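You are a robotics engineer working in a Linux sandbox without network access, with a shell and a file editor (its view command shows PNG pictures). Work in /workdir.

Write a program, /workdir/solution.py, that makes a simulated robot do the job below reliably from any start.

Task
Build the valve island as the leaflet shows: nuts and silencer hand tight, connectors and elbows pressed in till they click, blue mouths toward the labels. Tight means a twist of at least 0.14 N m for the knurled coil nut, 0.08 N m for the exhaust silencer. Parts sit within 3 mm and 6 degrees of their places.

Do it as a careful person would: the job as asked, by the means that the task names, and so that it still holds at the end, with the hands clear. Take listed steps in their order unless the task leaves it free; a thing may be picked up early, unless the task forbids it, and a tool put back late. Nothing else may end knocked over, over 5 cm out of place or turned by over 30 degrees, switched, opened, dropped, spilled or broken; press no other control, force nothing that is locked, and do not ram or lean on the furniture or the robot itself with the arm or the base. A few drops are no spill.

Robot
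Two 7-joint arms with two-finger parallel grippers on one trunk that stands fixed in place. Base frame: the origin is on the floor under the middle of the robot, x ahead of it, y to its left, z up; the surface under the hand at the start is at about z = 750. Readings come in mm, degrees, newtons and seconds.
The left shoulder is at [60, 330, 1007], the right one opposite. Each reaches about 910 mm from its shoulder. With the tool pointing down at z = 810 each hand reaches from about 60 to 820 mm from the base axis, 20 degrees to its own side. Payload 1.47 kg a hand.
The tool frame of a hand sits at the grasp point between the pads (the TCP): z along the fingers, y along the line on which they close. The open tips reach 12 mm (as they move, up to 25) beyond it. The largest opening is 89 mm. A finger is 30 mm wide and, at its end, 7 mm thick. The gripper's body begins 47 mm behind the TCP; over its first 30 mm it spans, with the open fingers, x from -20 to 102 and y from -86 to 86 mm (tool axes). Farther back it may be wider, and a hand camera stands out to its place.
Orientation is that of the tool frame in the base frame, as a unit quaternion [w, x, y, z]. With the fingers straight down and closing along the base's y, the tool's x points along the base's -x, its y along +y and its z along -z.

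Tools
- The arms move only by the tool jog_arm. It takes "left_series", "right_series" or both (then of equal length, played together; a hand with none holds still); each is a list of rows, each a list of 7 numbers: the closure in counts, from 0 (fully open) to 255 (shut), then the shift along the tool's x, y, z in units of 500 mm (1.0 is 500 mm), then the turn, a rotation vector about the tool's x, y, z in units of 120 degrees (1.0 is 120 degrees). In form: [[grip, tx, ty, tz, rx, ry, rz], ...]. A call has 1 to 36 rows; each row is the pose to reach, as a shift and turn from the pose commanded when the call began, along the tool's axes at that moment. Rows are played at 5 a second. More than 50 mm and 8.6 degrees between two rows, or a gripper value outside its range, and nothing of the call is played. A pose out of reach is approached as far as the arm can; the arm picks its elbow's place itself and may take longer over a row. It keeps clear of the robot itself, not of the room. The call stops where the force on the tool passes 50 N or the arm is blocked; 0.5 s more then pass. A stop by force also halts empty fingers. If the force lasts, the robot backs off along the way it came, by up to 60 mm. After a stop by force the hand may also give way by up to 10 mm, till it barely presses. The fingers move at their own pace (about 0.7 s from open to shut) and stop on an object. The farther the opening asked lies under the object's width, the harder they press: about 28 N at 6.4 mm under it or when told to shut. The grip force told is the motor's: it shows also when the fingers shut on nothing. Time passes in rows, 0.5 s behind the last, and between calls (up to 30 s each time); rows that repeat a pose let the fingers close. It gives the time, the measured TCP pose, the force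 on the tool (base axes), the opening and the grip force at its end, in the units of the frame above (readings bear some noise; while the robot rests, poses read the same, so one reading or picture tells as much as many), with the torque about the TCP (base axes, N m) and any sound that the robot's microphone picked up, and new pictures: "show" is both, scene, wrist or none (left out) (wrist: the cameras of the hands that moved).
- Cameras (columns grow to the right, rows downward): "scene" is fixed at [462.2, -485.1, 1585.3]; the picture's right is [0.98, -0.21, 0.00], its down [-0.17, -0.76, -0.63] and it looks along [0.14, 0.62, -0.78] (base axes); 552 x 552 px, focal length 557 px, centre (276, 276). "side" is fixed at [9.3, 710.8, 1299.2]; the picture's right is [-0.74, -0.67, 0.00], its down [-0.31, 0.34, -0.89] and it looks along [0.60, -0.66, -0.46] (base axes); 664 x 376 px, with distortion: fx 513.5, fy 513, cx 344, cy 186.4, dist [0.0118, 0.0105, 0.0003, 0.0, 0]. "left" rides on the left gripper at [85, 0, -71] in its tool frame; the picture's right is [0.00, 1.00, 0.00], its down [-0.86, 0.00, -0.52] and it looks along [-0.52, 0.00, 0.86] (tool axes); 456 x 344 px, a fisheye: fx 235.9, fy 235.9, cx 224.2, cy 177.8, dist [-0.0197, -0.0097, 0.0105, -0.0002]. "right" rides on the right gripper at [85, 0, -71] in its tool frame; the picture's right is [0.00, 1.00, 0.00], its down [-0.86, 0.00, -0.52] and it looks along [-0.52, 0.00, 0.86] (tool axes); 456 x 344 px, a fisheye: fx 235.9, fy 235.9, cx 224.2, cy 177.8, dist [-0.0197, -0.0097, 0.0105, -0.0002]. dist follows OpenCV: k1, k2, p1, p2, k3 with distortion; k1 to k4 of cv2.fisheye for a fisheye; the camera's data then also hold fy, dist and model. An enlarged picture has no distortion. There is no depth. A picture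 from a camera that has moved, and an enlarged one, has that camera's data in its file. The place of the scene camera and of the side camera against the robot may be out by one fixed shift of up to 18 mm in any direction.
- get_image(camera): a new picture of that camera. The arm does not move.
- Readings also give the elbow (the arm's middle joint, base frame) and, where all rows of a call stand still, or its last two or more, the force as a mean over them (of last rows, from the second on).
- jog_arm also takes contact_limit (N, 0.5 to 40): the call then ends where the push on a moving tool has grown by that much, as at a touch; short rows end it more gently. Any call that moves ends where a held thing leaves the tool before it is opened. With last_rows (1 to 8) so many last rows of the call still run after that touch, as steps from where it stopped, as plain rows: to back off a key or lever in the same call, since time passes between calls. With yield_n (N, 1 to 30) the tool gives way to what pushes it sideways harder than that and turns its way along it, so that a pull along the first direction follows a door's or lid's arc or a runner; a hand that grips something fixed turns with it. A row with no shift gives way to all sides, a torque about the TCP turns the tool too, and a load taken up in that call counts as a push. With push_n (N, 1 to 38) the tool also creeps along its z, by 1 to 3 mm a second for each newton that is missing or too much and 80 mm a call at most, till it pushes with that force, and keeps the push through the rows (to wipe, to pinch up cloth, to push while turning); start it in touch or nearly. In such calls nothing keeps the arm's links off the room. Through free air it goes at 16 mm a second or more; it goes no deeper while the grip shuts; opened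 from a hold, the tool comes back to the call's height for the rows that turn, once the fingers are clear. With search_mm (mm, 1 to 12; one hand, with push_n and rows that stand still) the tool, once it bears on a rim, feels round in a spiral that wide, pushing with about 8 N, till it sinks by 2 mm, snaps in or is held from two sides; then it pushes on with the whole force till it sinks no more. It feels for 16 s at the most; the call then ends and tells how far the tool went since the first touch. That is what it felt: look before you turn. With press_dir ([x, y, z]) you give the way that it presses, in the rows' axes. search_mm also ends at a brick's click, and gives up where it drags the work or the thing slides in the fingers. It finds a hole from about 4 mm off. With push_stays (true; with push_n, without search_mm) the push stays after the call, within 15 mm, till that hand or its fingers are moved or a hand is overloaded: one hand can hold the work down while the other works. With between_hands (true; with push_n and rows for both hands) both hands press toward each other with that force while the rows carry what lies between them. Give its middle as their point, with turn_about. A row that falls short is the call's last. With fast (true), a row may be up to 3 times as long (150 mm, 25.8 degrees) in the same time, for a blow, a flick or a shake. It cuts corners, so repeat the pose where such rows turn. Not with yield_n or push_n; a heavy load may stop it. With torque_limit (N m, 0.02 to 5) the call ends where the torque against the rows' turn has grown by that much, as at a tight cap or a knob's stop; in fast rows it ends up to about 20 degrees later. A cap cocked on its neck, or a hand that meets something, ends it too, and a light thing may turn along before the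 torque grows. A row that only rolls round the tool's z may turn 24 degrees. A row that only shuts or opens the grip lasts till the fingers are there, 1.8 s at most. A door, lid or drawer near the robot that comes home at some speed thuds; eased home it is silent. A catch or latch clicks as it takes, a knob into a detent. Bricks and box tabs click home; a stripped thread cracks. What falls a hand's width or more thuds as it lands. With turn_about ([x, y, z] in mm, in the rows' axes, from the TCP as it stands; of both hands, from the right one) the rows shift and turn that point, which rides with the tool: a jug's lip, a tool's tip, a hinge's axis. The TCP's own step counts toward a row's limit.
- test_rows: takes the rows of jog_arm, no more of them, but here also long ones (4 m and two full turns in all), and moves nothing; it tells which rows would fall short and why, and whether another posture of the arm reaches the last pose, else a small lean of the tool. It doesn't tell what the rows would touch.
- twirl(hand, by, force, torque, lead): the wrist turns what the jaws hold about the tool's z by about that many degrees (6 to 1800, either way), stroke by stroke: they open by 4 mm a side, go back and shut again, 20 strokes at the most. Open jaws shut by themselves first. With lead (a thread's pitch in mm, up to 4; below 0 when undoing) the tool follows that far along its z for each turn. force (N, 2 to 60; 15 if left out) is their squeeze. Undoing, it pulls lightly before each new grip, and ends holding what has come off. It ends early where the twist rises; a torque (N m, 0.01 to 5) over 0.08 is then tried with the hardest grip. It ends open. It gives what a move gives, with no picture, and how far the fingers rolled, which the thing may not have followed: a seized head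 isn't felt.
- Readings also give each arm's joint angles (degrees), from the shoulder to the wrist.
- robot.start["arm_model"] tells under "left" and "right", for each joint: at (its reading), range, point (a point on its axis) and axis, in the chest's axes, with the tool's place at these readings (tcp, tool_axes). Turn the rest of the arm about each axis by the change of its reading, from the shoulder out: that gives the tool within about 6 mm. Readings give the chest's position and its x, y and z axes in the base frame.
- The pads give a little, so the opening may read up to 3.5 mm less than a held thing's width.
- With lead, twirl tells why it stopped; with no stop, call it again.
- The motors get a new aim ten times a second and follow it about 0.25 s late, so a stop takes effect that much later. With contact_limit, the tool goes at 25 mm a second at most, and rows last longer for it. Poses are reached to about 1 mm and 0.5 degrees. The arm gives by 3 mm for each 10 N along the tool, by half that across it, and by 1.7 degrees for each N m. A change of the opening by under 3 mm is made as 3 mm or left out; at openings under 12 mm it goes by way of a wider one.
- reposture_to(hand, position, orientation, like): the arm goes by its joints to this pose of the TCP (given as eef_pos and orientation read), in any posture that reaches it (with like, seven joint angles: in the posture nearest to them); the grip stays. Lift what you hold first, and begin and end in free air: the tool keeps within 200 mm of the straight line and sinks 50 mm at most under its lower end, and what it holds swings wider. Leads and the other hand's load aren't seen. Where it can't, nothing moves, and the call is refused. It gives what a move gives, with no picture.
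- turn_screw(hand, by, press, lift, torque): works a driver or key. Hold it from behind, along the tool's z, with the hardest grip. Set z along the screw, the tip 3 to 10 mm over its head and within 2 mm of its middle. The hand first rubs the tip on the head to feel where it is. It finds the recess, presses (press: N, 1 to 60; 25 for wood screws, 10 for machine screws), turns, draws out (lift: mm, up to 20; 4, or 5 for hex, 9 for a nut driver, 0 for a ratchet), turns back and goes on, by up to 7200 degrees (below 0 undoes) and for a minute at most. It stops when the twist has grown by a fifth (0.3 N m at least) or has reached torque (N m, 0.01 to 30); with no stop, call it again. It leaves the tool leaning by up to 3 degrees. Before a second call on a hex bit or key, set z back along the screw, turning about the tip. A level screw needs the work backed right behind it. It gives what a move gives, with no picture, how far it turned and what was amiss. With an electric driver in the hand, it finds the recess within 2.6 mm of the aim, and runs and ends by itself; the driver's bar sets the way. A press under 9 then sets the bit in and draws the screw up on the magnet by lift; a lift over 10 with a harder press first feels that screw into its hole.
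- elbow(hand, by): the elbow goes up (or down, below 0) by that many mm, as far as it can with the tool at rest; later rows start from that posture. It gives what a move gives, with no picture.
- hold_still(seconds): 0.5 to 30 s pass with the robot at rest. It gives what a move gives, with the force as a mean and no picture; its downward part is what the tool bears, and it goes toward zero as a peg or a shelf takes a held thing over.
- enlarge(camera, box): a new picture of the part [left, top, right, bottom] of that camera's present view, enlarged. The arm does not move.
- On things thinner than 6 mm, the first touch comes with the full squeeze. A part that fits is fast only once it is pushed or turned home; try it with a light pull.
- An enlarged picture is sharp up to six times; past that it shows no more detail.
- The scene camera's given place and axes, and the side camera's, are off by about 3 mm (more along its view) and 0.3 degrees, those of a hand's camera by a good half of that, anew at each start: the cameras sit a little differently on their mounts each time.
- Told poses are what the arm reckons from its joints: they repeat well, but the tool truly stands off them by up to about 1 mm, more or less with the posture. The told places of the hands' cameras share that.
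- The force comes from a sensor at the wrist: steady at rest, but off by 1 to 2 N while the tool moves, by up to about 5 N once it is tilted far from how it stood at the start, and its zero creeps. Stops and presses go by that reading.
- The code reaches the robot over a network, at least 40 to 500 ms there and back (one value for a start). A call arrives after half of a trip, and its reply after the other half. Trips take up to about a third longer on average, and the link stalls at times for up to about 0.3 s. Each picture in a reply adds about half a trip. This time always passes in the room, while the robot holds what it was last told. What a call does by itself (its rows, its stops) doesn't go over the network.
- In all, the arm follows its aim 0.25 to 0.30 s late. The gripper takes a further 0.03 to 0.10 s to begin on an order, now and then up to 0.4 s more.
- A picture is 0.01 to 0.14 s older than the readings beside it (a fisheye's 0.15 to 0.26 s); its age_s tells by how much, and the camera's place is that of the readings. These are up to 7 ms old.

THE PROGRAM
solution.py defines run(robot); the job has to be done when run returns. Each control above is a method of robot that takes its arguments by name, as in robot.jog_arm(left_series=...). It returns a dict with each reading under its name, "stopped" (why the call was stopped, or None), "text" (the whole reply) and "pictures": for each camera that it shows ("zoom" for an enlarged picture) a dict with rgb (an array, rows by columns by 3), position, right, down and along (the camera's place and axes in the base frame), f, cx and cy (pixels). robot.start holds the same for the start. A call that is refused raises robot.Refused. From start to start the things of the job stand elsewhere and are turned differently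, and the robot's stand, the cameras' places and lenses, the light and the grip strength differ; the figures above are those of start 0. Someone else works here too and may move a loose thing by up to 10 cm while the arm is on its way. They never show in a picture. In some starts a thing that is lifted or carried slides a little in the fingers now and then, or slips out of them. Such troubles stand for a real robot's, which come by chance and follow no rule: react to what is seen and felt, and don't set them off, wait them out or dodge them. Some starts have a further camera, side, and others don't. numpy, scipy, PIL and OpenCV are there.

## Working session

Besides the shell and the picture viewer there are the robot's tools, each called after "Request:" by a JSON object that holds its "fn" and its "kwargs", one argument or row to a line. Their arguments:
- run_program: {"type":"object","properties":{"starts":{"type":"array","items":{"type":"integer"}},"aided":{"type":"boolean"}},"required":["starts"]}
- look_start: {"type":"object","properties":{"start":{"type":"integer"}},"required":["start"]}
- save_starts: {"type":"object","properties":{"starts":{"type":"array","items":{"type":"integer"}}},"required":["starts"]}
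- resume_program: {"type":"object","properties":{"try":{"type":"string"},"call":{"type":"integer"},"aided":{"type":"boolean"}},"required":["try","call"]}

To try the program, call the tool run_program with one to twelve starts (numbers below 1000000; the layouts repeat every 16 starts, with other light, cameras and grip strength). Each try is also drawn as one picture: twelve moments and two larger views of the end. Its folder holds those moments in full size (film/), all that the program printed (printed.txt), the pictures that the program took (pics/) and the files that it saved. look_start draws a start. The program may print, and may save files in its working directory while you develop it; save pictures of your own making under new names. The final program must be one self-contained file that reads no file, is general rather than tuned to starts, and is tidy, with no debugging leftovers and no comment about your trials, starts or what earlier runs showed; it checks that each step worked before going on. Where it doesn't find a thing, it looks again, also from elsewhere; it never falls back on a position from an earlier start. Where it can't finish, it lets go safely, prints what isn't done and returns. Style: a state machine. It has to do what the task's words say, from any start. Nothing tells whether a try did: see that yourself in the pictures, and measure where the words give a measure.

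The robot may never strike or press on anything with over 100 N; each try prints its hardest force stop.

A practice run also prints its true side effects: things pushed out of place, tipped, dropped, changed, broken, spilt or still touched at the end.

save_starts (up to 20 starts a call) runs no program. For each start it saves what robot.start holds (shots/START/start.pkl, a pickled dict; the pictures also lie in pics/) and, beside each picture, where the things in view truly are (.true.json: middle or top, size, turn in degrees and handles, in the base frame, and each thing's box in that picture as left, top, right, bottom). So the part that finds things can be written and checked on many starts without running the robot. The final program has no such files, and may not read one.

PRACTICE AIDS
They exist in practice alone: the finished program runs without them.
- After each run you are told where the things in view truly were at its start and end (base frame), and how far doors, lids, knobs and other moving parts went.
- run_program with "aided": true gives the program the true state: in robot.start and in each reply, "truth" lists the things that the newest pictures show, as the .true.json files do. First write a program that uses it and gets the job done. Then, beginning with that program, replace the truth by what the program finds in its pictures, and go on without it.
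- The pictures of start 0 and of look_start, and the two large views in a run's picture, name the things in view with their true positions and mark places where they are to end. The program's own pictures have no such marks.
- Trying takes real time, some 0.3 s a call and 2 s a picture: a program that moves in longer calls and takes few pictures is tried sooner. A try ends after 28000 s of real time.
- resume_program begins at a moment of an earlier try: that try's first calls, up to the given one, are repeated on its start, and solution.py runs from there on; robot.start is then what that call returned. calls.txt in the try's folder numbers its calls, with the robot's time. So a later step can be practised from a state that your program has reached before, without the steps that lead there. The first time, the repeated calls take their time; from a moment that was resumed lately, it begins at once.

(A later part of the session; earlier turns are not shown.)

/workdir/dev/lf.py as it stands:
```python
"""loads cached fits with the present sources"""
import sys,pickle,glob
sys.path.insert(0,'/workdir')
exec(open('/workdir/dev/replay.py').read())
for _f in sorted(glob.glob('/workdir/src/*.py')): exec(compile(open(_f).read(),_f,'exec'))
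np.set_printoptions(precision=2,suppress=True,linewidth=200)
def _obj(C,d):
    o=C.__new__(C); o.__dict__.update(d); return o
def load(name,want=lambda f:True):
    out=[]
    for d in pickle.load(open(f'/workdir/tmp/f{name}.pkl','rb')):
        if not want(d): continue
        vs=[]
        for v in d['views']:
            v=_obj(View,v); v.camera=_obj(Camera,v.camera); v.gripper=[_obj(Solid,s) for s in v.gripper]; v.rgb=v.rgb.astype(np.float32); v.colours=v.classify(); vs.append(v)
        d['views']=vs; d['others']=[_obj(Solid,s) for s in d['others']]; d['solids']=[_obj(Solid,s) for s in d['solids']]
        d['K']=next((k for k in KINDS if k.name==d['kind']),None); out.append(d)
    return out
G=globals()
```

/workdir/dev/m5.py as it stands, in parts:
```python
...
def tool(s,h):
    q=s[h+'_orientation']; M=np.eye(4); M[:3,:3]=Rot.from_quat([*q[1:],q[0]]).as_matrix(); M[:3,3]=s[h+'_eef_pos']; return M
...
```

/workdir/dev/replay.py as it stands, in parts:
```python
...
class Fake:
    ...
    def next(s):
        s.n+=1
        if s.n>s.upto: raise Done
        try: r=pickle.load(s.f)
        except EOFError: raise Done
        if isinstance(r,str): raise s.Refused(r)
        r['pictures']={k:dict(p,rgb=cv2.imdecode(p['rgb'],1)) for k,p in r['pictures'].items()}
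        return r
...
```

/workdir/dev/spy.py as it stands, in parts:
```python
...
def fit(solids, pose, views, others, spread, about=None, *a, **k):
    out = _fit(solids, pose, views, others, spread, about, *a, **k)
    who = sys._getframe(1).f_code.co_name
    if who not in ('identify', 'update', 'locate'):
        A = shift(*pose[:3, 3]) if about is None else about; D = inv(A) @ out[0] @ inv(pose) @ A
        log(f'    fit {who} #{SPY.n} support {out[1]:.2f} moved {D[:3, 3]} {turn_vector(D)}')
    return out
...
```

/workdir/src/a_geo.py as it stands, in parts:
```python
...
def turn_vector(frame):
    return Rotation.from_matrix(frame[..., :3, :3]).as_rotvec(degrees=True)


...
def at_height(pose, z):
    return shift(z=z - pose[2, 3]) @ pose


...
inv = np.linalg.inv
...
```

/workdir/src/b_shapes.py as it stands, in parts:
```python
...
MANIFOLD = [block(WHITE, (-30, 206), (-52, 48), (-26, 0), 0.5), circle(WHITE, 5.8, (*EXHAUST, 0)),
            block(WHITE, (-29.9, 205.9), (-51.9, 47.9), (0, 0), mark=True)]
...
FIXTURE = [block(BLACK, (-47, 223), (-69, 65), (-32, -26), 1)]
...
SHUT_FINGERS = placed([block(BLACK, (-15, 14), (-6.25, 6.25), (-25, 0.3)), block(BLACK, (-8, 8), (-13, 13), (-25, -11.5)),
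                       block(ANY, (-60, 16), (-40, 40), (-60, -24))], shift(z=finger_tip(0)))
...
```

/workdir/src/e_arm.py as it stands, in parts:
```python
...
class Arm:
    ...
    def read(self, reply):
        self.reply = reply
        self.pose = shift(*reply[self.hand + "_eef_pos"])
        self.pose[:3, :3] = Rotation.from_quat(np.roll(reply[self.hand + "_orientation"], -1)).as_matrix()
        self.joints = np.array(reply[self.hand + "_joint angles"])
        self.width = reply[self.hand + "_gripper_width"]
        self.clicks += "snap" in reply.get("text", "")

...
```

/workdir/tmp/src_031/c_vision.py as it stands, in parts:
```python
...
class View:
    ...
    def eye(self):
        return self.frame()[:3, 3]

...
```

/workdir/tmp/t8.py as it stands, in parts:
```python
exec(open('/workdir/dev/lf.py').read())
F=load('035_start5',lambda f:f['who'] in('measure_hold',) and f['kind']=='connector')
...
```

```bash
cd /workdir && for r in 031_start0 031_start8 031_start10 035_start2 035_start5 036_start2 036_start13; do echo $r; grep -E "fit (calibrate_on|review)" runs/$r/log.txt | cut -c1-110; done; grep -B12 -A3 "SETBACK" runs/036_start13/log.txt | sed -E 's/ J\[[^]]*\]//' | cut -c1-210
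```

```text
031_start0
    fit calibrate_on_manifold #42 support 0.88 moved [2.  2.8 0.2] [0.  0.  0.2]
    fit calibrate_on_fingers #47 support 0.94 moved [ 0.7  0.3 -0. ] [ 0.  0. -0.]
    fit calibrate_on_manifold #57 support 0.83 moved [-1.9  0.9 -0.2] [0.  0.  0.4]
    fit calibrate_on_fingers #62 support 0.93 moved [-2.2  0.1  0. ] [-0. -0. -0.]
    fit review #939 support 0.80 moved [ 3.4 -1.5  0.4] [ 0.   0.  -0.2]
031_start8
    fit calibrate_on_manifold #42 support 0.88 moved [ 1.  -0.1 -0.1] [0.  0.  0.4]
    fit calibrate_on_fingers #47 support 0.95 moved [0.2 0.  0. ] [0. 0. 0.]
    fit calibrate_on_manifold #57 support 0.88 moved [ 0.5  0.4 -0.1] [ 0.   0.  -0.1]
    fit calibrate_on_fingers #62 support 0.95 moved [-0.1 -0.4  0. ] [-0.  0. -0.]
    fit review #918 support 0.85 moved [ 0.2 -0.5 -0.2] [ 0.  0. -0.]
031_start10
    fit calibrate_on_manifold #42 support 0.88 moved [ 1.8  3.8 -0.2] [ 0.   0.  -0.1]
    fit calibrate_on_fingers #47 support 0.93 moved [1.2 0.3 0. ] [-0.  0. -0.]
    fit calibrate_on_manifold #57 support 0.88 moved [-1.2 -1.  -0.2] [0.  0.  0.1]
    fit calibrate_on_fingers #62 support 0.92 moved [-1.1  0.5  0. ] [-0. -0.  0.]
035_start2
    fit calibrate_on_manifold #42 support 0.86 moved [-0.  -0.1 -0. ] [0. 0. 0.]
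    fit calibrate_on_fingers #47 support 0.86 moved [0.4 0.1 0. ] [-0.  0. -0.]
    fit calibrate_on_manifold #57 support 0.87 moved [-0.1 -0.7 -0.2] [ 0.   0.  -0.1]
    fit calibrate_on_fingers #62 support 0.93 moved [-0.3  0.1  0. ] [0. 0. 0.]
035_start5
    fit calibrate_on_manifold #45 support 0.87 moved [-0.6 -0.5 -0.1] [ 0.  0. -0.]
    fit calibrate_on_fingers #50 support 0.92 moved [-0.2 -0.2  0. ] [ 0. -0. -0.]
    fit calibrate_on_manifold #60 support 0.87 moved [ 0.8 -0.2 -0.1] [ 0.  0. -0.]
    fit calibrate_on_fingers #65 support 0.87 moved [-0.4  0.5  0. ] [ 0.  0. -0.]
    fit review #952 support 0.84 moved [ 1.1 -0.  -0.8] [ 0.  0. -0.]
036_start2
    fit calibrate_on_manifold #42 support 0.86 moved [ 0.  -0.4 -0. ] [0.  0.  0.1]
    fit calibrate_on_fingers #47 support 0.87 moved [0.1 0.1 0. ] [ 0.  0. -0.]
    fit calibrate_on_manifold #57 support 0.86 moved [-0.4 -0.8 -0.2] [0. 0. 0.]
    fit calibrate_on_fingers #62 support 0.92 moved [-1.   0.6 -0. ] [0. 0. 0.]
    fit review #866 support 0.62 moved [ 1.7  0.5 -1. ] [0. 0. 0.]
036_start13
    fit calibrate_on_manifold #42 support 0.88 moved [ 2.4 -2.2 -0.2] [ 0.  0. -0.]
    fit calibrate_on_fingers #47 support 0.77 moved [ 0.3 -0.2  0. ] [ 0. -0.  0.]
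    fit calibrate_on_manifold #57 support 0.87 moved [-0.8 -0.5  0.2] [0.  0.  0.1]
    fit calibrate_on_fingers #62 support 0.93 moved [0.1 0.3 0. ] [-0.  0. -0.]
    fit review #1148 support 0.74 moved [-0.  -0.4  0.1] [ 0.   0.  -0.1]
    fit <genexpr> #65 support 0.88 moved [2.5 1.9 1.4] [ 0.   0.  -0.8]
    fit <genexpr> #65 support 0.97 moved [2.4 1.8 1.2] [ 0.   0.  -0.8]
    [512.6 111.9 782. ] [630.5 -42.1 772. ] [('connector', [358, -89, 761]), ('elbow', [493, -219, 757]), ('silencer', [434, -150, 758]), ('elbow', [359, -15, 757]), ('connector', [470, -285, 761]), ('connector
choose t103 cpu19  
reach t103 cpu19 left coil [403.1 143.4 765. ] up[0. 0. 1.] -> seat [512.6 111.9 782. ] pen0 
    #66 rep r t106 r3 [ 304.7 -444.2 1017.1] F[0.1, -0.5, -0.5] M0.0 w88.9/0.2  
    #67 jog l t107 r2 [ 304.9  444.  1017.6] F[0.1, 0.0, 0.0] M-0.01 w29.7/0.0  
    #68 rep l t111 r3 [414.7 151.7 844.8] F[-0.2, 0.2, 0.0] M0.0 w29.7/0.1  
grasp t112 cpu20 left coil [401.7 143.1 765. ] up[0. 0. 1.] -> seat [512.6 111.9 782. ] pen0 TRUTH [402.0, 143.0, 765.0] yaw 126.0 tilt 0 z [750.0, 780.0] vs [401.7 143.1 765. ]
    #71 jog l t114 r2 [413.9 152.  830. ] F[-0.1, 0.0, -0.1] M0.0 w29.7/0.1  
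    #72 jog l t117 r2 [414.2 151.9 784.8] F[0.0, -0.1, -0.1] M-0.01 w29.7/0.0 {'contact_limit': 5.0} 
    #73 jog l t118 r1 [414.1 151.9 784.9] F[0.0, 0.0, 0.0] M-0.01 w0.0/22.8  
SETBACK grasp the part isn't held as it should be
recover t118 cpu20  
    #74 jog l t119 r2 [414.1 151.9 784.9] F[-0.2, 0.0, 0.0] M-0.01 w29.9/0.1  
    #75 jog l t125 r5 [414.1 152.  889.8] F[-0.2, 0.0, -0.1] M-0.01 w29.9/0.0 {'contact_limit': 28.0} 
--
choose t179 cpu27  
reach t179 cpu27 right coil [323.2 198.1 765. ] up[0. 0. 1.] -> seat [512.6 111.9 782. ] pen0 
    #118 jog r t183 r2 [ 494.8   54.  1002. ] F[0.1, -0.3, -0.5] M-0.01 w29.7/0.1  
    #119 rep r t186 r3 [426.7 141.4 923. ] F[-0.1, 0.2, 0.1] M0.0 w29.7/0.2  
    #120 rep r t189 r4 [335.9 205.9 844.6] F[0.2, -0.2, -0.3] M-0.01 w29.7/0.0  
grasp t191 cpu28 right coil [324.1 198.9 765. ] up[0. 0. 1.] -> seat [512.6 111.9 782. ] pen0 TRUTH [324.0, 199.0, 765.0] yaw 123.0 tilt 0 z [750.0, 780.0] vs [324.1 198.9 765. ]
    #123 jog r t193 r2 [336.2 207.  829.8] F[-0.4, -0.5, -0.2] M0.0 w29.7/0.0  
    #124 jog r t195 r3 [336.7 206.9 784.9] F[0.1, 0.0, -0.1] M0.0 w29.7/0.0 {'contact_limit': 5.0} 
    #125 jog r t197 r2 [336.7 206.9 784.9] F[-0.1, 0.0, 0.2] M-0.01 w22.0/27.7  
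    #126 jog r t198 r3 [336.9 206.6 803.1] F[-0.1, -0.5, -0.8] M0.0 w22.0/27.5 {'contact_limit': 12} 
carry t198 cpu28  
    #127 jog r t200 r2 [336.6 206.9 835.2] F[-0.4, -0.3, -0.1] M0.0 w0.0/22.6  stopped in row 2 (right hand): the held thing left the tool; the comma
SETBACK carry the arm was stopped on its way
recover t200 cpu28  
    #128 jog r t201 r2 [336.6 206.8 835. ] F[-0.5, -0.4, -0.1] M0.0 w29.9/0.1  
    #129 jog r t204 r2 [336.9 207.  890.1] F[0.1, -0.3, -0.2] M-0.01 w29.9/0.1 {'contact_limit': 28.0} 
--
reach t310 cpu37 left coil [448.7 307.6 765. ] up[0. 0. 1.] -> seat [511.7  65.7 782. ] pen0 
    #193 jog l t311 r1 [511.5 110.4 866.8] F[-0.2, -0.2, -0.1] M-0.01 w30.4/0.0  
    #194 rep l t314 r2 [497.8 223.2 857.8] F[-0.2, -0.1, 0.0] M-0.01 w30.4/0.0  
    #195 rep l t316 r3 [456.4 320.8 845.1] F[0.0, -0.2, 0.1] M-0.01 w30.4/0.0  
grasp t317 cpu38 left coil [448.6 308.4 765. ] up[0. 0. 1.] -> seat [511.7  65.7 782. ] pen0 TRUTH [449.0, 309.0, 765.0] yaw 148.0 tilt 0 z [750.0, 780.0] vs [448.6 308.4 765. ]
    #198 jog l t319 r1 [456.6 321.  829.9] F[-0.1, -0.1, -0.1] M-0.02 w30.4/0.1  
    #199 jog l t322 r2 [456.9 321.  785.1] F[-0.2, -0.3, 0.1] M-0.01 w30.4/0.0 {'contact_limit': 5.0} 
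    #200 jog l t323 r2 [457.  321.  785.2] F[-0.2, -0.2, 0.5] M-0.01 w22.0/27.6  
    #201 jog l t325 r2 [455.8 321.  802.7] F[-0.2, 0.0, -0.6] M-0.01 w22.0/27.5 {'contact_limit': 12} 
carry t325 cpu38  
    #202 jog l t326 r1 [456.2 321.4 835.3] F[-0.1, 0.2, -0.5] M-0.02 w22.0/28.0  
    #203 rep l t328 r2 [495.3 237.5 854.3] F[-0.2, -2.0, -0.3] M-0.01 w0.0/19.7  stopped (left hand): the held thing left the tool; the commanded pose 
SETBACK carry the arm was stopped on its way
recover t328 cpu38  
    #204 jog l t329 r1 [495.1 241.1 854. ] F[0.1, -0.1, 0.0] M-0.02 w29.9/0.0  
    #205 jog l t332 r2 [494.8 245.1 889.7] F[-0.2, 0.0, 0.0] M-0.02 w29.9/0.1 {'contact_limit': 28.0} 
--
carry t1658 cpu91  
    #964 jog r t1659 r1 [372.6 -66.1 878.6] F[-0.8, -0.3, 0.1] M-0.06 w28.8/28.2  
    #965 rep r t1662 r3 [ 626.1 -147.2  862.9] F[-1.3, 0.2, -0.6] M0.11 w28.8/27.7  
    #966 jog r t1664 r1 [ 626.1 -146.7  825. ] F[-1.0, 0.0, -0.1] M0.09 w28.8/28.0  
align t1664 cpu91  
    fit measure_hold #968 support 0.80 moved [-1.7 -0.4  0.1] [0.  0.  0.1]
    fit <genexpr> #968 support 0.82 moved [-1.8 -0.4  1.4] [ 0. -0. -0.]
    fit <genexpr> #968 support 0.82 moved [ 4.1 -0.4  1.5] [ 0.  -0.1  0. ]
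    fit <genexpr> #968 support 0.82 moved [-7.8 -0.3  1.4] [ 0.   0.  -0.1]
    fit <genexpr> #968 support 0.62 moved [-1.4 -0.4 -0.2] [0.  3.5 0.1]
    fit <genexpr> #968 support 0.82 moved [-1.8 -0.4  1.4] [  0. -15.  -0.]
    fit align #968 support 0.98 moved [-0.5  2.6 -0.1] [0. 0. 0.]
SETBACK align there is no room for the hand
recover t1665 cpu91  
put_down t1665 cpu91  
carry t1665 cpu91  
```

```bash
cd /workdir && (python3 dev/cache.py 036_start2 & python3 dev/cache.py 036_start13; wait) | tail -2; cat > tmp/t9.py <<'EOF'
exec(open('/workdir/dev/lf.py').read())
for run in sys.argv[1:]:
    F=load(run,lambda f:f['who'] in('calibrate_on_manifold','calibrate_on_fingers','review'))
    for hand in('left','right'):
        M=next(f for f in F if f['who']=='calibrate_on_manifold' and f['hand']==hand); Fi=next(f for f in F if f['who']=='calibrate_on_fingers' and f['hand']==hand)
        R=[f for f in F if f['who']=='review' and f['hand']==hand]
        cam=M['views'][0].camera
        for f in [M,Fi]+R:
            for v in f['views']: v.camera=cam
        cam.correction=np.eye(4); pose=M['pose']; fv=Fi['views'][0]
        def man(cs):
            global pose
            pose,s=fit(MANIFOLD+FIXTURE,at_height(pose,782),M['views'],M['others'],(3,3,.5,0,0,1),M['about'],(5,3,2,1.5,1,1),cs); return s
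        def fin():
            seen,s=fit(SHUT_FINGERS,fv.tool,[fv],[],(.8,.8,0,0,0,0),fv.tool,(3,2,1,1)); cam.correction=inv(seen)@fv.tool@cam.correction; return s
        def rep(t,s):
            rv=''
            for f in R: p,q=fit(f['solids'],f['pose'],f['views'],f['others'],f['spread'],f['about']); rv=f'review {q:.2f} {p[:3,3]}'
            print('  ',t,f'{s:.2f}',cam.correction[:3,3],turn_vector(cam.correction),pose[:3,3],rv)
        print(run,hand)
        rep('man',man((1.5,1.5,1.5,.2,.2,.2))); rep('fin',fin()); rep('rot',man((0,0,0,.4,.4,.2))); rep('fin',fin())
EOF
python3 tmp/t9.py 036_start2 031_start0 > tmp/a.txt & python3 tmp/t9.py 036_start13 031_start8 035_start5; wait; cat tmp/a.txt
```

```text
The valve island is built.
216
036_start13 left
   man 0.88 [ 3.66  0.46 -1.9 ] [ 0.11 -0.05  0.01] [511.81 111.26 781.83] review 0.80 [512.03 111.49 781.61]
   fin 0.77 [ 3.37  0.69 -1.9 ] [ 0.11 -0.05  0.01] [511.81 111.26 781.83] review 0.74 [511.98 111.55 782.14]
   rot 0.88 [ 3.37  0.69 -1.9 ] [ 0.17  0.02 -0.  ] [511.78 111.29 781.9 ] review 0.80 [512.   111.47 781.69]
   fin 0.77 [ 3.35  0.71 -1.9 ] [ 0.17  0.02 -0.  ] [511.78 111.29 781.9 ] review 0.80 [512.   111.48 781.7 ]
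036_start13 right
   man 0.87 [-0.06 -1.7   2.19] [ 0.1   0.33 -0.01] [512.63 111.9  782.17] 
   fin 0.93 [-0.22 -1.98  2.19] [ 0.1   0.33 -0.01] [512.63 111.9  782.17] 
   rot 0.87 [-0.22 -1.98  2.19] [0.04 0.37 0.05] [512.72 111.88 782.23] 
   fin 0.92 [-0.22 -2.01  2.19] [0.04 0.37 0.05] [512.72 111.88 782.23] 
031_start8 left
   man 0.88 [ 0.84 -1.18 -0.97] [0.06 0.02 0.01] [511.79  11.9  781.9 ] 
   fin 0.94 [ 0.6  -1.17 -0.97] [0.06 0.02 0.01] [511.79  11.9  781.9 ] 
   rot 0.88 [ 0.6  -1.17 -0.97] [0.06 0.08 0.01] [511.78  11.9  781.96] 
   fin 0.95 [ 0.58 -1.17 -0.97] [0.06 0.08 0.01] [511.78  11.9  781.96] 
031_start8 right
   man 0.88 [ 1.98  0.52 -6.17] [-0.15  0.12 -0.  ] [512.39  12.27 781.89] review 0.88 [512.17  12.63 781.46]
   fin 0.95 [ 2.13  0.97 -6.17] [-0.15  0.12 -0.  ] [512.39  12.27 781.89] review 0.85 [512.43  12.54 781.61]
   rot 0.89 [ 2.13  0.97 -6.17] [-0.06  0.09 -0.1 ] [512.23  12.29 781.84] review 0.88 [512.03  12.63 781.43]
   fin 0.94 [ 2.15  1.02 -6.17] [-0.06  0.09 -0.1 ] [512.23  12.29 781.84] review 0.87 [512.05  12.62 781.43]
035_start5 left
   man 0.87 [ 0.22  1.28 -0.83] [ 0.05 -0.04  0.  ] [511.81 111.59 781.9 ] review 0.82 [512.3  111.71 781.6 ]
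   fin 0.92 [ 0.44  1.51 -0.83] [ 0.05 -0.04  0.  ] [511.81 111.59 781.9 ] review 0.84 [512.42 111.67 781.19]
   rot 0.87 [ 0.44  1.51 -0.83] [ 0.1  -0.09 -0.06] [511.72 111.6  781.85] review 0.82 [512.22 111.71 781.58]
   fin 0.92 [ 0.45  1.54 -0.83] [ 0.1  -0.09 -0.06] [511.72 111.6  781.85] review 0.82 [512.21 111.71 781.56]
035_start5 right
   man 0.87 [-0.25  1.36 -0.99] [-0.05  0.25  0.  ] [512.3  110.84 781.9 ] 
   fin 0.87 [ 0.2   0.9  -0.99] [-0.05  0.25  0.  ] [512.3  110.84 781.9 ] 
   rot 0.87 [ 0.2   0.9  -0.99] [-0.16  0.13  0.08] [512.43 110.85 781.83] 
   fin 0.87 [ 0.21  0.86 -0.99] [-0.16  0.13  0.08] [512.43 110.85 781.83] 
036_start2 left
   man 0.86 [ 0.15 -0.43 -0.3 ] [ 0.05  0.11 -0.01] [511.93 111.16 781.96] 
   fin 0.87 [ 0.04 -0.52 -0.3 ] [ 0.05  0.11 -0.01] [511.93 111.16 781.96] 
   rot 0.86 [ 0.04 -0.52 -0.3 ] [ 0.03  0.14 -0.  ] [511.94 111.15 781.99] 
   fin 0.86 [ 0.04 -0.53 -0.3 ] [ 0.03  0.14 -0.  ] [511.94 111.15 781.99] 
036_start2 right
   man 0.86 [-1.57 -0.16 -3.18] [ 0.02  0.12 -0.  ] [512.43 110.79 781.83] review 0.82 [512.9  110.62 781.73]
   fin 0.92 [-0.59 -0.79 -3.18] [ 0.02  0.12 -0.  ] [512.43 110.79 781.83] review 0.62 [513.39 110.72 781.03]
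   rot 0.86 [-0.59 -0.79 -3.18] [-0.12 -0.13  0.16] [512.68 110.78 781.57] review 0.82 [513.15 110.61 781.43]
   fin 0.92 [-0.53 -0.86 -3.18] [-0.12 -0.13  0.16] [512.68 110.78 781.57] review 0.83 [513.13 110.62 781.39]
031_start0 left
   man 0.88 [ 0.96 -0.99  2.34] [0.22 0.04 0.01] [612.2  211.06 782.17] review 0.86 [612.63 210.87 781.51]
   fin 0.94 [ 0.29 -1.3   2.34] [0.22 0.04 0.01] [612.2  211.06 782.17] review 0.80 [612.36 210.87 782.54]
   rot 0.88 [ 0.29 -1.3   2.34] [0.15 0.22 0.08] [612.32 211.01 782.24] review 0.86 [612.75 210.85 781.72]
   fin 0.94 [ 0.25 -1.33  2.34] [0.15 0.22 0.08] [612.32 211.01 782.24] review 0.86 [612.72 210.85 781.73]
031_start0 right
   man 0.83 [ 1.44  0.69 -2.43] [0.08 0.08 0.04] [609.72 211.98 781.83] 
   fin 0.93 [ 3.48  0.58 -2.43] [0.08 0.08 0.04] [609.72 211.98 781.83] 
   rot 0.82 [ 3.48  0.58 -2.43] [ 0.   -0.45 -0.1 ] [609.39 212.04 781.16] 
   fin 0.93 [ 3.61  0.58 -2.43] [ 0.   -0.45 -0.1 ] [609.39 212.04 781.16] 
```

```bash
cd /workdir; ls; wc -l src/*; cat tmp/t9.py; cat dev/mk.sh; cat dev/ed.py
```

```text
dev
mont.py
pics
runs
shots
solution.py
src
start0
tmp
truthlib.py
  111 src/a_geo.py
  215 src/b_shapes.py
  192 src/c_vision.py
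  235 src/d_world.py
  143 src/e_arm.py
  307 src/f_plan.py
  468 src/g_job.py
 1671 total
exec(open('/workdir/dev/lf.py').read())
for run in sys.argv[1:]:
    F=load(run,lambda f:f['who'] in('calibrate_on_manifold','calibrate_on_fingers','review'))
    for hand in('left','right'):
        M=next(f for f in F if f['who']=='calibrate_on_manifold' and f['hand']==hand); Fi=next(f for f in F if f['who']=='calibrate_on_fingers' and f['hand']==hand)
        R=[f for f in F if f['who']=='review' and f['hand']==hand]
        cam=M['views'][0].camera
        for f in [M,Fi]+R:
            for v in f['views']: v.camera=cam
        cam.correction=np.eye(4); pose=M['pose']; fv=Fi['views'][0]
        def man(cs):
            global pose
            pose,s=fit(MANIFOLD+FIXTURE,at_height(pose,782),M['views'],M['others'],(3,3,.5,0,0,1),M['about'],(5,3,2,1.5,1,1),cs); return s
        def fin():
            seen,s=fit(SHUT_FINGERS,fv.tool,[fv],[],(.8,.8,0,0,0,0),fv.tool,(3,2,1,1)); cam.correction=inv(seen)@fv.tool@cam.correction; return s
        def rep(t,s):
            rv=''
            for f in R: p,q=fit(f['solids'],f['pose'],f['views'],f['others'],f['spread'],f['about']); rv=f'review {q:.2f} {p[:3,3]}'
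            print('  ',t,f'{s:.2f}',cam.correction[:3,3],turn_vector(cam.correction),pose[:3,3],rv)
        print(run,hand)
        rep('man',man((1.5,1.5,1.5,.2,.2,.2))); rep('fin',fin()); rep('rot',man((0,0,0,.4,.4,.2))); rep('fin',fin())
cd /workdir; cat src/*.py > solution.py; [ "$1" = clean ] || cat dev/spy.py >> solution.py; python3 -c "compile(open('solution.py').read(),'s','exec')"; wc -l solution.py
def sub(f,a,b):
    f='/workdir/src/'+f+'.py' if '/' not in f else f
    s=open(f).read(); assert s.count(a)==1,(f,a,s.count(a)); open(f,'w').write(s.replace(a,b))
def between(f,a,z,b):
    f='/workdir/src/'+f+'.py' if '/' not in f else f
    s=open(f).read(); assert s.count(a)==1,(f,a,s.count(a)); i=s.index(a); j=s.index(z,i) if z else len(s); open(f,'w').write(s[:i]+b+s[j:])
```

```bash
cd /workdir; cat src/g_job*
```

```text
# ------------------------------------------------------------------------------------------ the job

SURVEY = ((376, 1110, 0, 330), (511, 1090, 15, 560), (652, 1077, 30, 790))  # tool x, z and lean; the x looked at
TOUCH, PRESS = 5.0, 28.0
STROKE = 300.0
MOST_MISSES, MOST_SETBACKS, MOST_TRANSFERS = 3, 9, 20   # for one part


class Setback(Exception):
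    """A step didn't work out."""


def ensure(condition, trouble):
    if not condition:
        raise Setback(trouble)


class Job:
    """The state machine. Each state takes one step, checks it, and gives the state that follows."""

    def __init__(self, robot):
        self.robot = robot
        self.arms = [Arm(robot, hand) for hand in ("left", "right")]
        self.arm, self.world = self.arms[1], World()
        self.slot = self.transfer = self.target = None
        self.holding = self.calibrated = False
        self.setbacks = self.transfers = self.scans = self.misses = self.retakes = 0
        self.failed_picks = []

    def run(self):
        state = self.survey
        while state:
            try:
                state = state()
            except (Setback, self.robot.Refused) as trouble:
                print(f"{state.__name__}: {trouble}")
                self.setbacks += 1
                state = self.recover if self.setbacks < MOST_SETBACKS + 5 else None
        missing = [slot.kind.name for slot in self.world.slots if not slot.filled]
        print("Not fitted: " + ", ".join(missing) if missing else "The valve island is built.")

    # Getting about

    def use(self, arm):
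        if arm is not self.arm:
            self.park()
            self.arm = arm

    def park(self):
        self.travel(np.r_[PARKED, np.clip(self.arm.joints[6], -160, 160)])

    def travel(self, joints):
        arm, opening = self.arm, round(self.arm.width)
        cloud = [hand_points(opening), finger_points(opening)]
        if self.holding:
            cloud.append(carry(self.transfer.held, self.transfer.part.kind.points))
        route = Room(self.world.heights()).route(arm, joints, np.concatenate(cloud))
        ensure(route, "there is no clear way")
        rise, stops, sink = route
        ensure((rise < 1 or arm.lift(rise)) and all(map(arm.swing, stops)) and (sink < 1 or arm.lift(-sink)),
               "the arm was stopped on its way")

    def go(self, pose, near=None):
        (joints,), reached = self.arm.postures([pose], near, easy=False)
        ensure(reached, "the pose is out of reach")
        self.travel(joints)

    def go_high(self, x, z, lean):
        """Goes high over the table, in each scan a little elsewhere."""
        aside = (265, 335, 195)[self.scans % 3]
        self.go(shift(x, aside * self.arm.side, z) @ turn(-lean * Y) @ turn(180 * Z) @ DOWN)

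    def scan(self):
        """Pictures of the whole table from above."""
        views = []
        for arm in sorted(self.arms, key=lambda arm: arm is not self.arm):
            self.use(arm)
            for x, z, lean, ahead in SURVEY:
                self.go_high(x, z, lean)
                if arm.opening < WIDEST:
                    arm.grip(WIDEST)
                views += [arm.look((ahead, y * arm.side, TABLE), 170) for y in (130, 400)]
        self.scans += 1
        return views

    def views_round(self, point, half, count, height=190):
        """Pictures of the point from as nearly above as the arm gets, with the hand turned to as many sides."""
        arm, room = self.arm, Room(self.world.heights())
        for share in (0, 0.15, 0.3, 0.5, 0.75, 1):
            over = shift(*point + share * arm.homeward(point))
            poses = [over @ yaw @ DOWN @ shift(-35, 0, -height) for yaw in yaws(360, 20)]
            joints, good = Planner.workable(arm, np.array(poses), room)
            if good.sum() > 3 * count:
                break
        joints = joints[good][joints[good, 6].argsort()]
        ensure(len(joints), "the place can't be looked at")
        chosen = np.linspace(0, len(joints) - 1, 2 * count + 1).round().astype(int)[1::2]
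        views = []
        for posture in joints[chosen[::1 if arm.joints[6] < 0 else -1]]:
            self.travel(posture)
            views.append(arm.look(point, half))
        return views

    def use_nearest(self, point):
        self.use(min(self.arms, key=lambda arm: norm(arm.shoulder - point) - 60 * (arm is self.arm)))

    def look_round(self, point, half=160, count=2):
        self.use_nearest(point)
        self.arm.grip(WIDEST)
        views = self.views_round(point, half, count, 220)
        for view in views:
            self.world.update(view)
        return views

    def planner(self):
        return Planner(self.world, self.arms, self.arm, self.world.manifold @ self.slot.seat, self.failed_picks)

    # Finding things

    def survey(self):
        views = self.scan()
        ensure(self.world.map_out(views), "the manifold or the holder strip wasn't found")
        for view in views:
            self.world.update(view)
        return self.calibrate

    def calibrate(self):
        """Finds how each camera really sits on its hand, and the exact places of the manifold and the strip."""
        world = self.world
        for arm in sorted(self.arms, key=lambda arm: arm is not self.arm):
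            self.use(arm)
            self.calibrate_on_manifold()
            self.calibrate_on_fingers()
        middle = carry(world.strip, 84 * X)
        self.use_nearest(middle)
        views = self.views_round(middle, 120, 1, height=150)
        strip = max((fit(STRIP, pose, views, world.loose_solids(), (3, 3, 0.5, 0, 0, 2), shift(*middle), (6, 4, 2, 1.5, 1))
                     for pose in (world.strip, world.strip @ shift(168) @ turn(180 * Z))), key=lambda found: found[1])[0]
        world.strip = at_height(strip, STRIP_TOP)
        world.update(views[0])
        world.settle()
        self.calibrated = True
        return self.choose

    def calibrate_on_manifold(self):
        world = self.world
        views = self.views_round(world.middle, 135, 3)
        known = views, world.loose_solids(), (3, 3, 0.5, 0, 0, 1), shift(*world.middle)
        pose = max((fit(MANIFOLD + FIXTURE, pose, *known, (5, 3, 2, 1.5))
                    for pose in (world.manifold, world.manifold @ shift(176, -4) @ turn(180 * Z))), key=lambda found: found[1])[0]
        pose, support = fit(MANIFOLD + FIXTURE, at_height(pose, PLATE_TOP), *known, (5, 3, 2, 1.5, 1, 1),
                            camera_spread=(1.5, 1.5, 1.5, 0.2, 0.2, 0.2))
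        ensure(support > 0.4, "the manifold wasn't seen well enough")
        world.fixture = world.manifold = at_height(pose, PLATE_TOP)
        for view in views:
            world.update(view)

    def calibrate_on_fingers(self):
        arm = self.arm
        self.go_high(*SURVEY[-1][:3])
        arm.grip(0)
        view = arm.look(carry(arm.pose, 15 * Z), 30)
        arm.grip(WIDEST)
        view.gripper = []
        seen, support = fit(SHUT_FINGERS, view.tool, [view], [], (0.8, 0.8, 0, 0, 0, 0), view.tool, (3, 2, 1, 1))
        ensure(support > 0.4, "the fingers weren't seen well enough")
        arm.camera.correction = inv(seen) @ view.tool @ arm.camera.correction

    def search(self):
        for view in self.scan():
            self.world.update(view)
        self.look_round(self.world.middle, count=3)
        return self.choose

    def choose(self):
        world = self.world
        slot = next((slot for slot in world.slots if not slot.filled), None)
        if slot is None:
            return self.review
        if slot is not self.slot:
            self.slot, self.transfers, self.setbacks, self.failed_picks = slot, 0, 0, []
        self.transfers += 1
        if self.transfers > MOST_TRANSFERS:
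            return self.withdraw
        planner = self.planner()
        strays = [part for part in world.loose if world.is_on_manifold(part)]
        self.transfer = (planner.plan([part for part in strays if part.kind is slot.kind], (planner.advance,))
                         or planner.plan(strays, (planner.clear_away,))
                         or planner.plan([part for part in world.loose if part.kind is slot.kind]))
        if self.transfer:
            return self.reach
        self.transfers += 2
        self.failed_picks = []
        return self.search

    # Taking a part

    def reach(self):
        """Goes over the part, looks at it from close by, and plans again from what that shows."""
        world, transfer = self.world, self.transfer
        self.use(transfer.arm)
        arm, sought = self.arm, transfer.part
        arm.grip(transfer.grasp.opening)
        self.go(shift(z=APPROACH) @ transfer.pick, transfer.joints)
        world.loose.remove(sought)
        world.update(arm.look(sought.middle, 65))
        found = [part for part in world.loose if part.kind is sought.kind and norm(part.middle - sought.middle) < 20]
        if not found:
            self.look_round(sought.middle)
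            return self.choose
        planner = self.planner()
        self.transfer = planner.plan(found, None if sought.kind is self.slot.kind else (planner.clear_away,))
        if not self.transfer:
            return self.choose
        if (self.transfer.arm is arm and is_near(self.transfer.pick, transfer.pick, 15, 25)
                and abs(self.transfer.joints - arm.joints).max() < 60):
            return self.grasp
        self.transfers += 1
        return self.reach if self.transfers < MOST_TRANSFERS else self.withdraw

    def grasp(self):
        arm, transfer = self.arm, self.transfer
        arm.opening = transfer.grasp.opening
        self.failed_picks.append(transfer.pick)
        arm.move_exactly(shift(z=APPROACH - 15) @ transfer.pick)
        arm.move(transfer.pick, stride=5, contact_limit=TOUCH)
        ensure(arm.pose[2, 3] < transfer.pick[2, 3] + 2.5, "the fingers met something on their way down")
        arm.grip(0)
        self.check_grip()
        held = inv(arm.pose) @ transfer.pick @ transfer.held
        transfer.held = shift(*(held - transfer.held)[:3, 3] * (1, 0, 1)) @ transfer.held
        ensure(arm.lift(18, stride=5, contact_limit=12), "the part didn't come free")
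        self.failed_picks.pop()
        self.world.loose.remove(transfer.part)
        self.holding = True
        return self.carry

    def check_grip(self):
        ensure(abs(self.arm.width - self.transfer.grasp.width + 0.5) < 3.5, "the part isn't held as it should be")

    def carry(self):
        transfer = self.transfer
        self.check_grip()
        self.go(transfer.tool_over_goal(transfer.hover), transfer.goal_joints)
        self.check_grip()
        self.misses = self.retakes = self.arm.clicks = 0
        return self.align

    # Putting it in place

    def align(self):
        """Measures, in one picture, how the part lies in the fingers and where its goal is."""
        arm, world, transfer = self.arm, self.world, self.transfer
        kind = transfer.part.kind
        view = arm.look(carry(arm.pose @ transfer.held, kind.middle) - transfer.hover / 2 * Z, 60)
        self.check_grip()
        if transfer.place != "table":
            self.measure_hold(view)
        view.gripper += placed(kind.shroud, arm.pose @ transfer.held)
        if transfer.place == "seat":
            seat = self.measure_seat(view)
            transfer.goal = shift(*seat[:3, 3]) @ turn(yaw_of(transfer.goal) * Z) if kind.turns else seat
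        elif transfer.place == "hole":
            strip, support = fit(STRIP, world.strip, [view], world.loose_solids(), (1.5, 1.5, 0.6, 0, 0, 0.5),
                                 shift(*transfer.goal[:3, 3]))
            ensure(support > 0.3, "the strip wasn't seen")
            transfer.goal = at_height(strip @ inv(world.strip) @ transfer.goal, strip[2, 3] - kind.sink)
            world.strip = at_height(strip, STRIP_TOP)
        world.update(view)
        ensure(all(norm(part.middle - carry(transfer.goal, kind.middle)) > kind.radius + 15 for part in world.loose),
               "another part lies in the way")
        ensure(Room(world.heights()).takes_hand(self.tool_at_goal()[None], transfer.grasp, None)[0],
               "there is no room for the hand")
        return self.lower

    def measure_hold(self, view):
        """The part lies as it was taken, but for a small level error, unless a slid part fits the picture better."""
        transfer = self.transfer
        kind, others = transfer.part.kind, self.world.fixed_solids() + self.world.loose_solids()
        pads = view.tool @ shift(z=finger_tip(transfer.grasp.width) - 8)
        level = pads @ turn(np.degrees(np.arcsin(transfer.pick[2, 0])) * -Y)
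        expected = view.tool @ transfer.held
        pose, support = fit(kind.solids, expected, [view], others, (1, 0.3, 0.2, 0, 0, 0.5), level, (2.5, 1.5, 1))
        if support < 0.8:
            slides = [pads @ shift(x) @ turn(pitch * Y) @ inv(pads) @ expected
                      for x, pitch in ((0, 0), (-6, 0), (6, 0), (0, -15), (0, 15))]
            slid, better = max((fit(kind.solids, slide, [view], others, (3, 0.3, 3, 0, 6, 0.5), pads, (4, 4, 2.5, 1.5, 1))
                                for slide in slides), key=lambda found: found[1])
            if better > support + 0.12:
                pose, support = slid, better
        ensure(support > 0.4, "the part wasn't seen in the fingers")
        transfer.held = inv(view.tool) @ pose
        planned = inv(transfer.grasp.tool) @ shift(*kind.middle)
        threaded = transfer.place == "seat" and kind.turns
        ensure(is_near(transfer.held @ shift(*kind.middle), planned, 7, 4 if threaded else 12)
               and (not threaded or abs(transfer.held[0, 3]) < 2), "the part has slid in the fingers")

    def measure_seat(self, view):
        """The seat's pose; a connector's goes by the coil that it plugs onto."""
        world, slot = self.world, self.slot
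        others = world.surroundings() + world.loose_solids()
        about = shift(*(world.manifold @ slot.seat)[:3, 3])
        pose, support = fit(world.island(slot), world.manifold, [view], others, (1.5, 1.5, 0.6, 0, 0, 0.4), about)
        ensure(support > 0.3, "the manifold wasn't seen")
        world.manifold = at_height(pose, PLATE_TOP)
        if slot.kind is not CONNECTOR:
            return pose @ slot.seat
        coil = next(other for other in world.slots if other.kind is COIL and other.seat[0, 3] == slot.seat[0, 3])
        base = fit(COIL.solids, pose @ coil.seat, [view], world.fixed_solids(coil), (0.5, 0.5, 0, 0, 0, 1.5))[0]
        return base @ inv(coil.seat) @ slot.seat

    def tool_at_goal(self):
        """A part with a thread is turned about an upright tool, whichever way it leans in the fingers."""
        transfer = self.transfer
        if transfer.place != "seat" or not transfer.part.kind.turns:
            return transfer.tool_over_goal(0)
        tool = transfer.goal @ transfer.grasp.tool
        return shift(*(transfer.goal - tool @ transfer.held)[:3, 3]) @ tool

    def lower(self):
        """Lowers the part till it touches; the height tells whether it has gone in or stands on a rim."""
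        arm, transfer = self.arm, self.transfer
        kind = transfer.part.kind
        self.target = self.tool_at_goal()
        arm.move_exactly(shift(z=transfer.entry + (15 if transfer.place == "table" else 5)) @ self.target)
        beyond = {"seat": 1.5, "hole": 0, "table": 5}[transfer.place]
        arm.move(shift(z=-beyond) @ self.target, stride=1.3, contact_limit=TOUCH if kind.turns else 2 * TOUCH)
        self.check_grip()
        if transfer.place == "table":
            return self.release
        return self.fasten() or (self.feel if self.height() < transfer.entry + 3 else self.back_off)

    def feel(self):
        """Feels round for the hole, again on each ledge that the part comes down on."""
        before = self.height()
        self.arm.feel_round()
        self.check_grip()
        return self.fasten() or (self.feel if self.height() < before - 2 else self.back_off)

    def fasten(self):
        """The state that follows once the part has gone in; None while it hasn't."""
        kind, seated = self.transfer.part.kind, self.transfer.place == "seat"
        if self.height() > (kind.bite if seated else 2.5):
            return None
        return self.press if seated and kind.clicks else self.screw if seated and kind.turns else self.release

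    def height(self):
        """How far the part stands over its goal."""
        return self.arm.pose[2, 3] - self.target[2, 3]

    def back_off(self):
        arm, transfer = self.arm, self.transfer
        if not arm.move(shift(z=transfer.hover - self.height()) @ arm.pose, stride=5, contact_limit=2 * TOUCH):
            return self.release
        self.misses += 1
        ensure(self.misses < MOST_MISSES, "the part doesn't go in")
        return self.align

    def press(self):
        """Presses the part in till it clicks."""
        arm = self.arm
        for force in (PRESS, PRESS + 10):
            arm.lift(-self.height() - 18, stride=1.0, contact_limit=force)
            arm.move(arm.pose)
            if arm.clicks:
                return self.release
        return self.back_off

    def screw(self):
        """Turns the part down stroke by stroke, till it has twice borne more than its twist."""
        arm, kind = self.arm, self.slot.kind
        self.holding = False
        strokes, borne = round(kind.turns * 360 / STROKE), 0
        for stroke in range(strokes + 9):
            fast = stroke > strokes + 3
            if not arm.roll(min(self.wrist_room(), STROKE), lead=1, fast=fast, torque_limit=1.15 * kind.twist):
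                borne += 1
                if borne == 2:
                    return self.release
                arm.roll(min(self.wrist_room(), 180))
            self.regrip()
        raise Setback("the thread doesn't get tight")

    def wrist_room(self):
        return 165 - self.arm.joints[6] * self.arm.screw_sense

    def regrip(self):
        """Lets go, turns back, and takes the part again on the seat's axis."""
        arm, transfer = self.arm, self.transfer
        arm.grip(transfer.grasp.opening)
        arm.roll(self.wrist_room() - STROKE)
        upright = turn(yaw_of(arm.aim @ inv(transfer.grasp.tool)) * Z)
        arm.move(shift(*transfer.goal[:3, 3] + 1.3 * Z) @ upright @ transfer.grasp.tool)
        arm.grip(0)
        self.check_grip()

    def release(self):
        arm, transfer = self.arm, self.transfer
        arm.grip(transfer.grasp.opening)
        self.holding = False
        if transfer.place != "seat":
            self.world.loose.append(transfer.settled())
        self.target = arm.aim
        ensure(arm.lift(APPROACH - 10, stride=12), "the hand didn't come free")
        return self.inspect if transfer.place == "seat" else self.choose

    def inspect(self):
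        slot = self.slot
        view = self.arm.look(carry(self.world.manifold @ slot.seat, slot.kind.middle), 60)
        self.measure_seat(view)
        ensure(self.sits_well(slot, [view]), "the part doesn't sit in its place")
        slot.filled = True
        return self.choose

    def sits_well(self, slot, views):
        seat = self.world.manifold @ slot.seat
        pose, support = fit(slot.kind.solids, seat, views, self.world.fixed_solids(slot) + self.world.loose_solids(),
                            (0.3, 0.3, 2, 0.5, 0.5, 3 * bool(slot.kind.period)))
        return support > 0.35 and is_near(seat, pose, 2.8, 6)

    # Setbacks and the end

    def recover(self):
        """Empties the hand, takes it up, and looks for what may have moved."""
        arm, transfer = self.arm, self.transfer
        if self.holding and arm.width > 4:
            return self.put_down
        self.holding = False
        if transfer and arm.opening < transfer.grasp.opening:
            arm.grip(transfer.grasp.opening)
        for share in (0, 0.2, 0.4):
            if arm.pose[2, 3] < TABLE + 130:
                above = shift(*share * arm.homeward(arm.pose[:3, 3])) @ at_height(arm.pose, TABLE + 140)
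                arm.move(above, stride=5, contact_limit=PRESS)
        if self.setbacks >= MOST_SETBACKS:
            return self.withdraw
        return self.search if self.calibrated else self.survey

    def put_down(self):
        """Takes a part that can't be fitted as it is held back to the table; failing that, sets it down on the spot."""
        arm = self.arm
        transfer = self.setbacks < MOST_SETBACKS + 2 and self.planner().to_table(self.transfer)
        if transfer:
            transfer.grasp = replace(transfer.grasp, width=arm.width + 0.5)
            self.transfer = transfer
            return self.carry
        arm.lift(TABLE + 25 - arm.pose[2, 3], stride=5, contact_limit=TOUCH)
        self.holding = False
        return self.recover

    def review(self):
        """Looks the island over once more; the coils are hidden under the parts that they bear."""
        world = self.world
        views = self.look_round(world.middle + 20 * Z, 130)
        world.manifold = fit(world.island(), world.manifold, views, world.surroundings(), (1.5, 1.5, 0.6, 0, 0, 0.4),
                             shift(*world.middle))[0]
        for slot in world.slots:
            slot.filled = slot.kind is COIL or self.sits_well(slot, views)
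        return self.withdraw

    def withdraw(self):
        self.park()


def run(robot):
    Job(robot).run()
```

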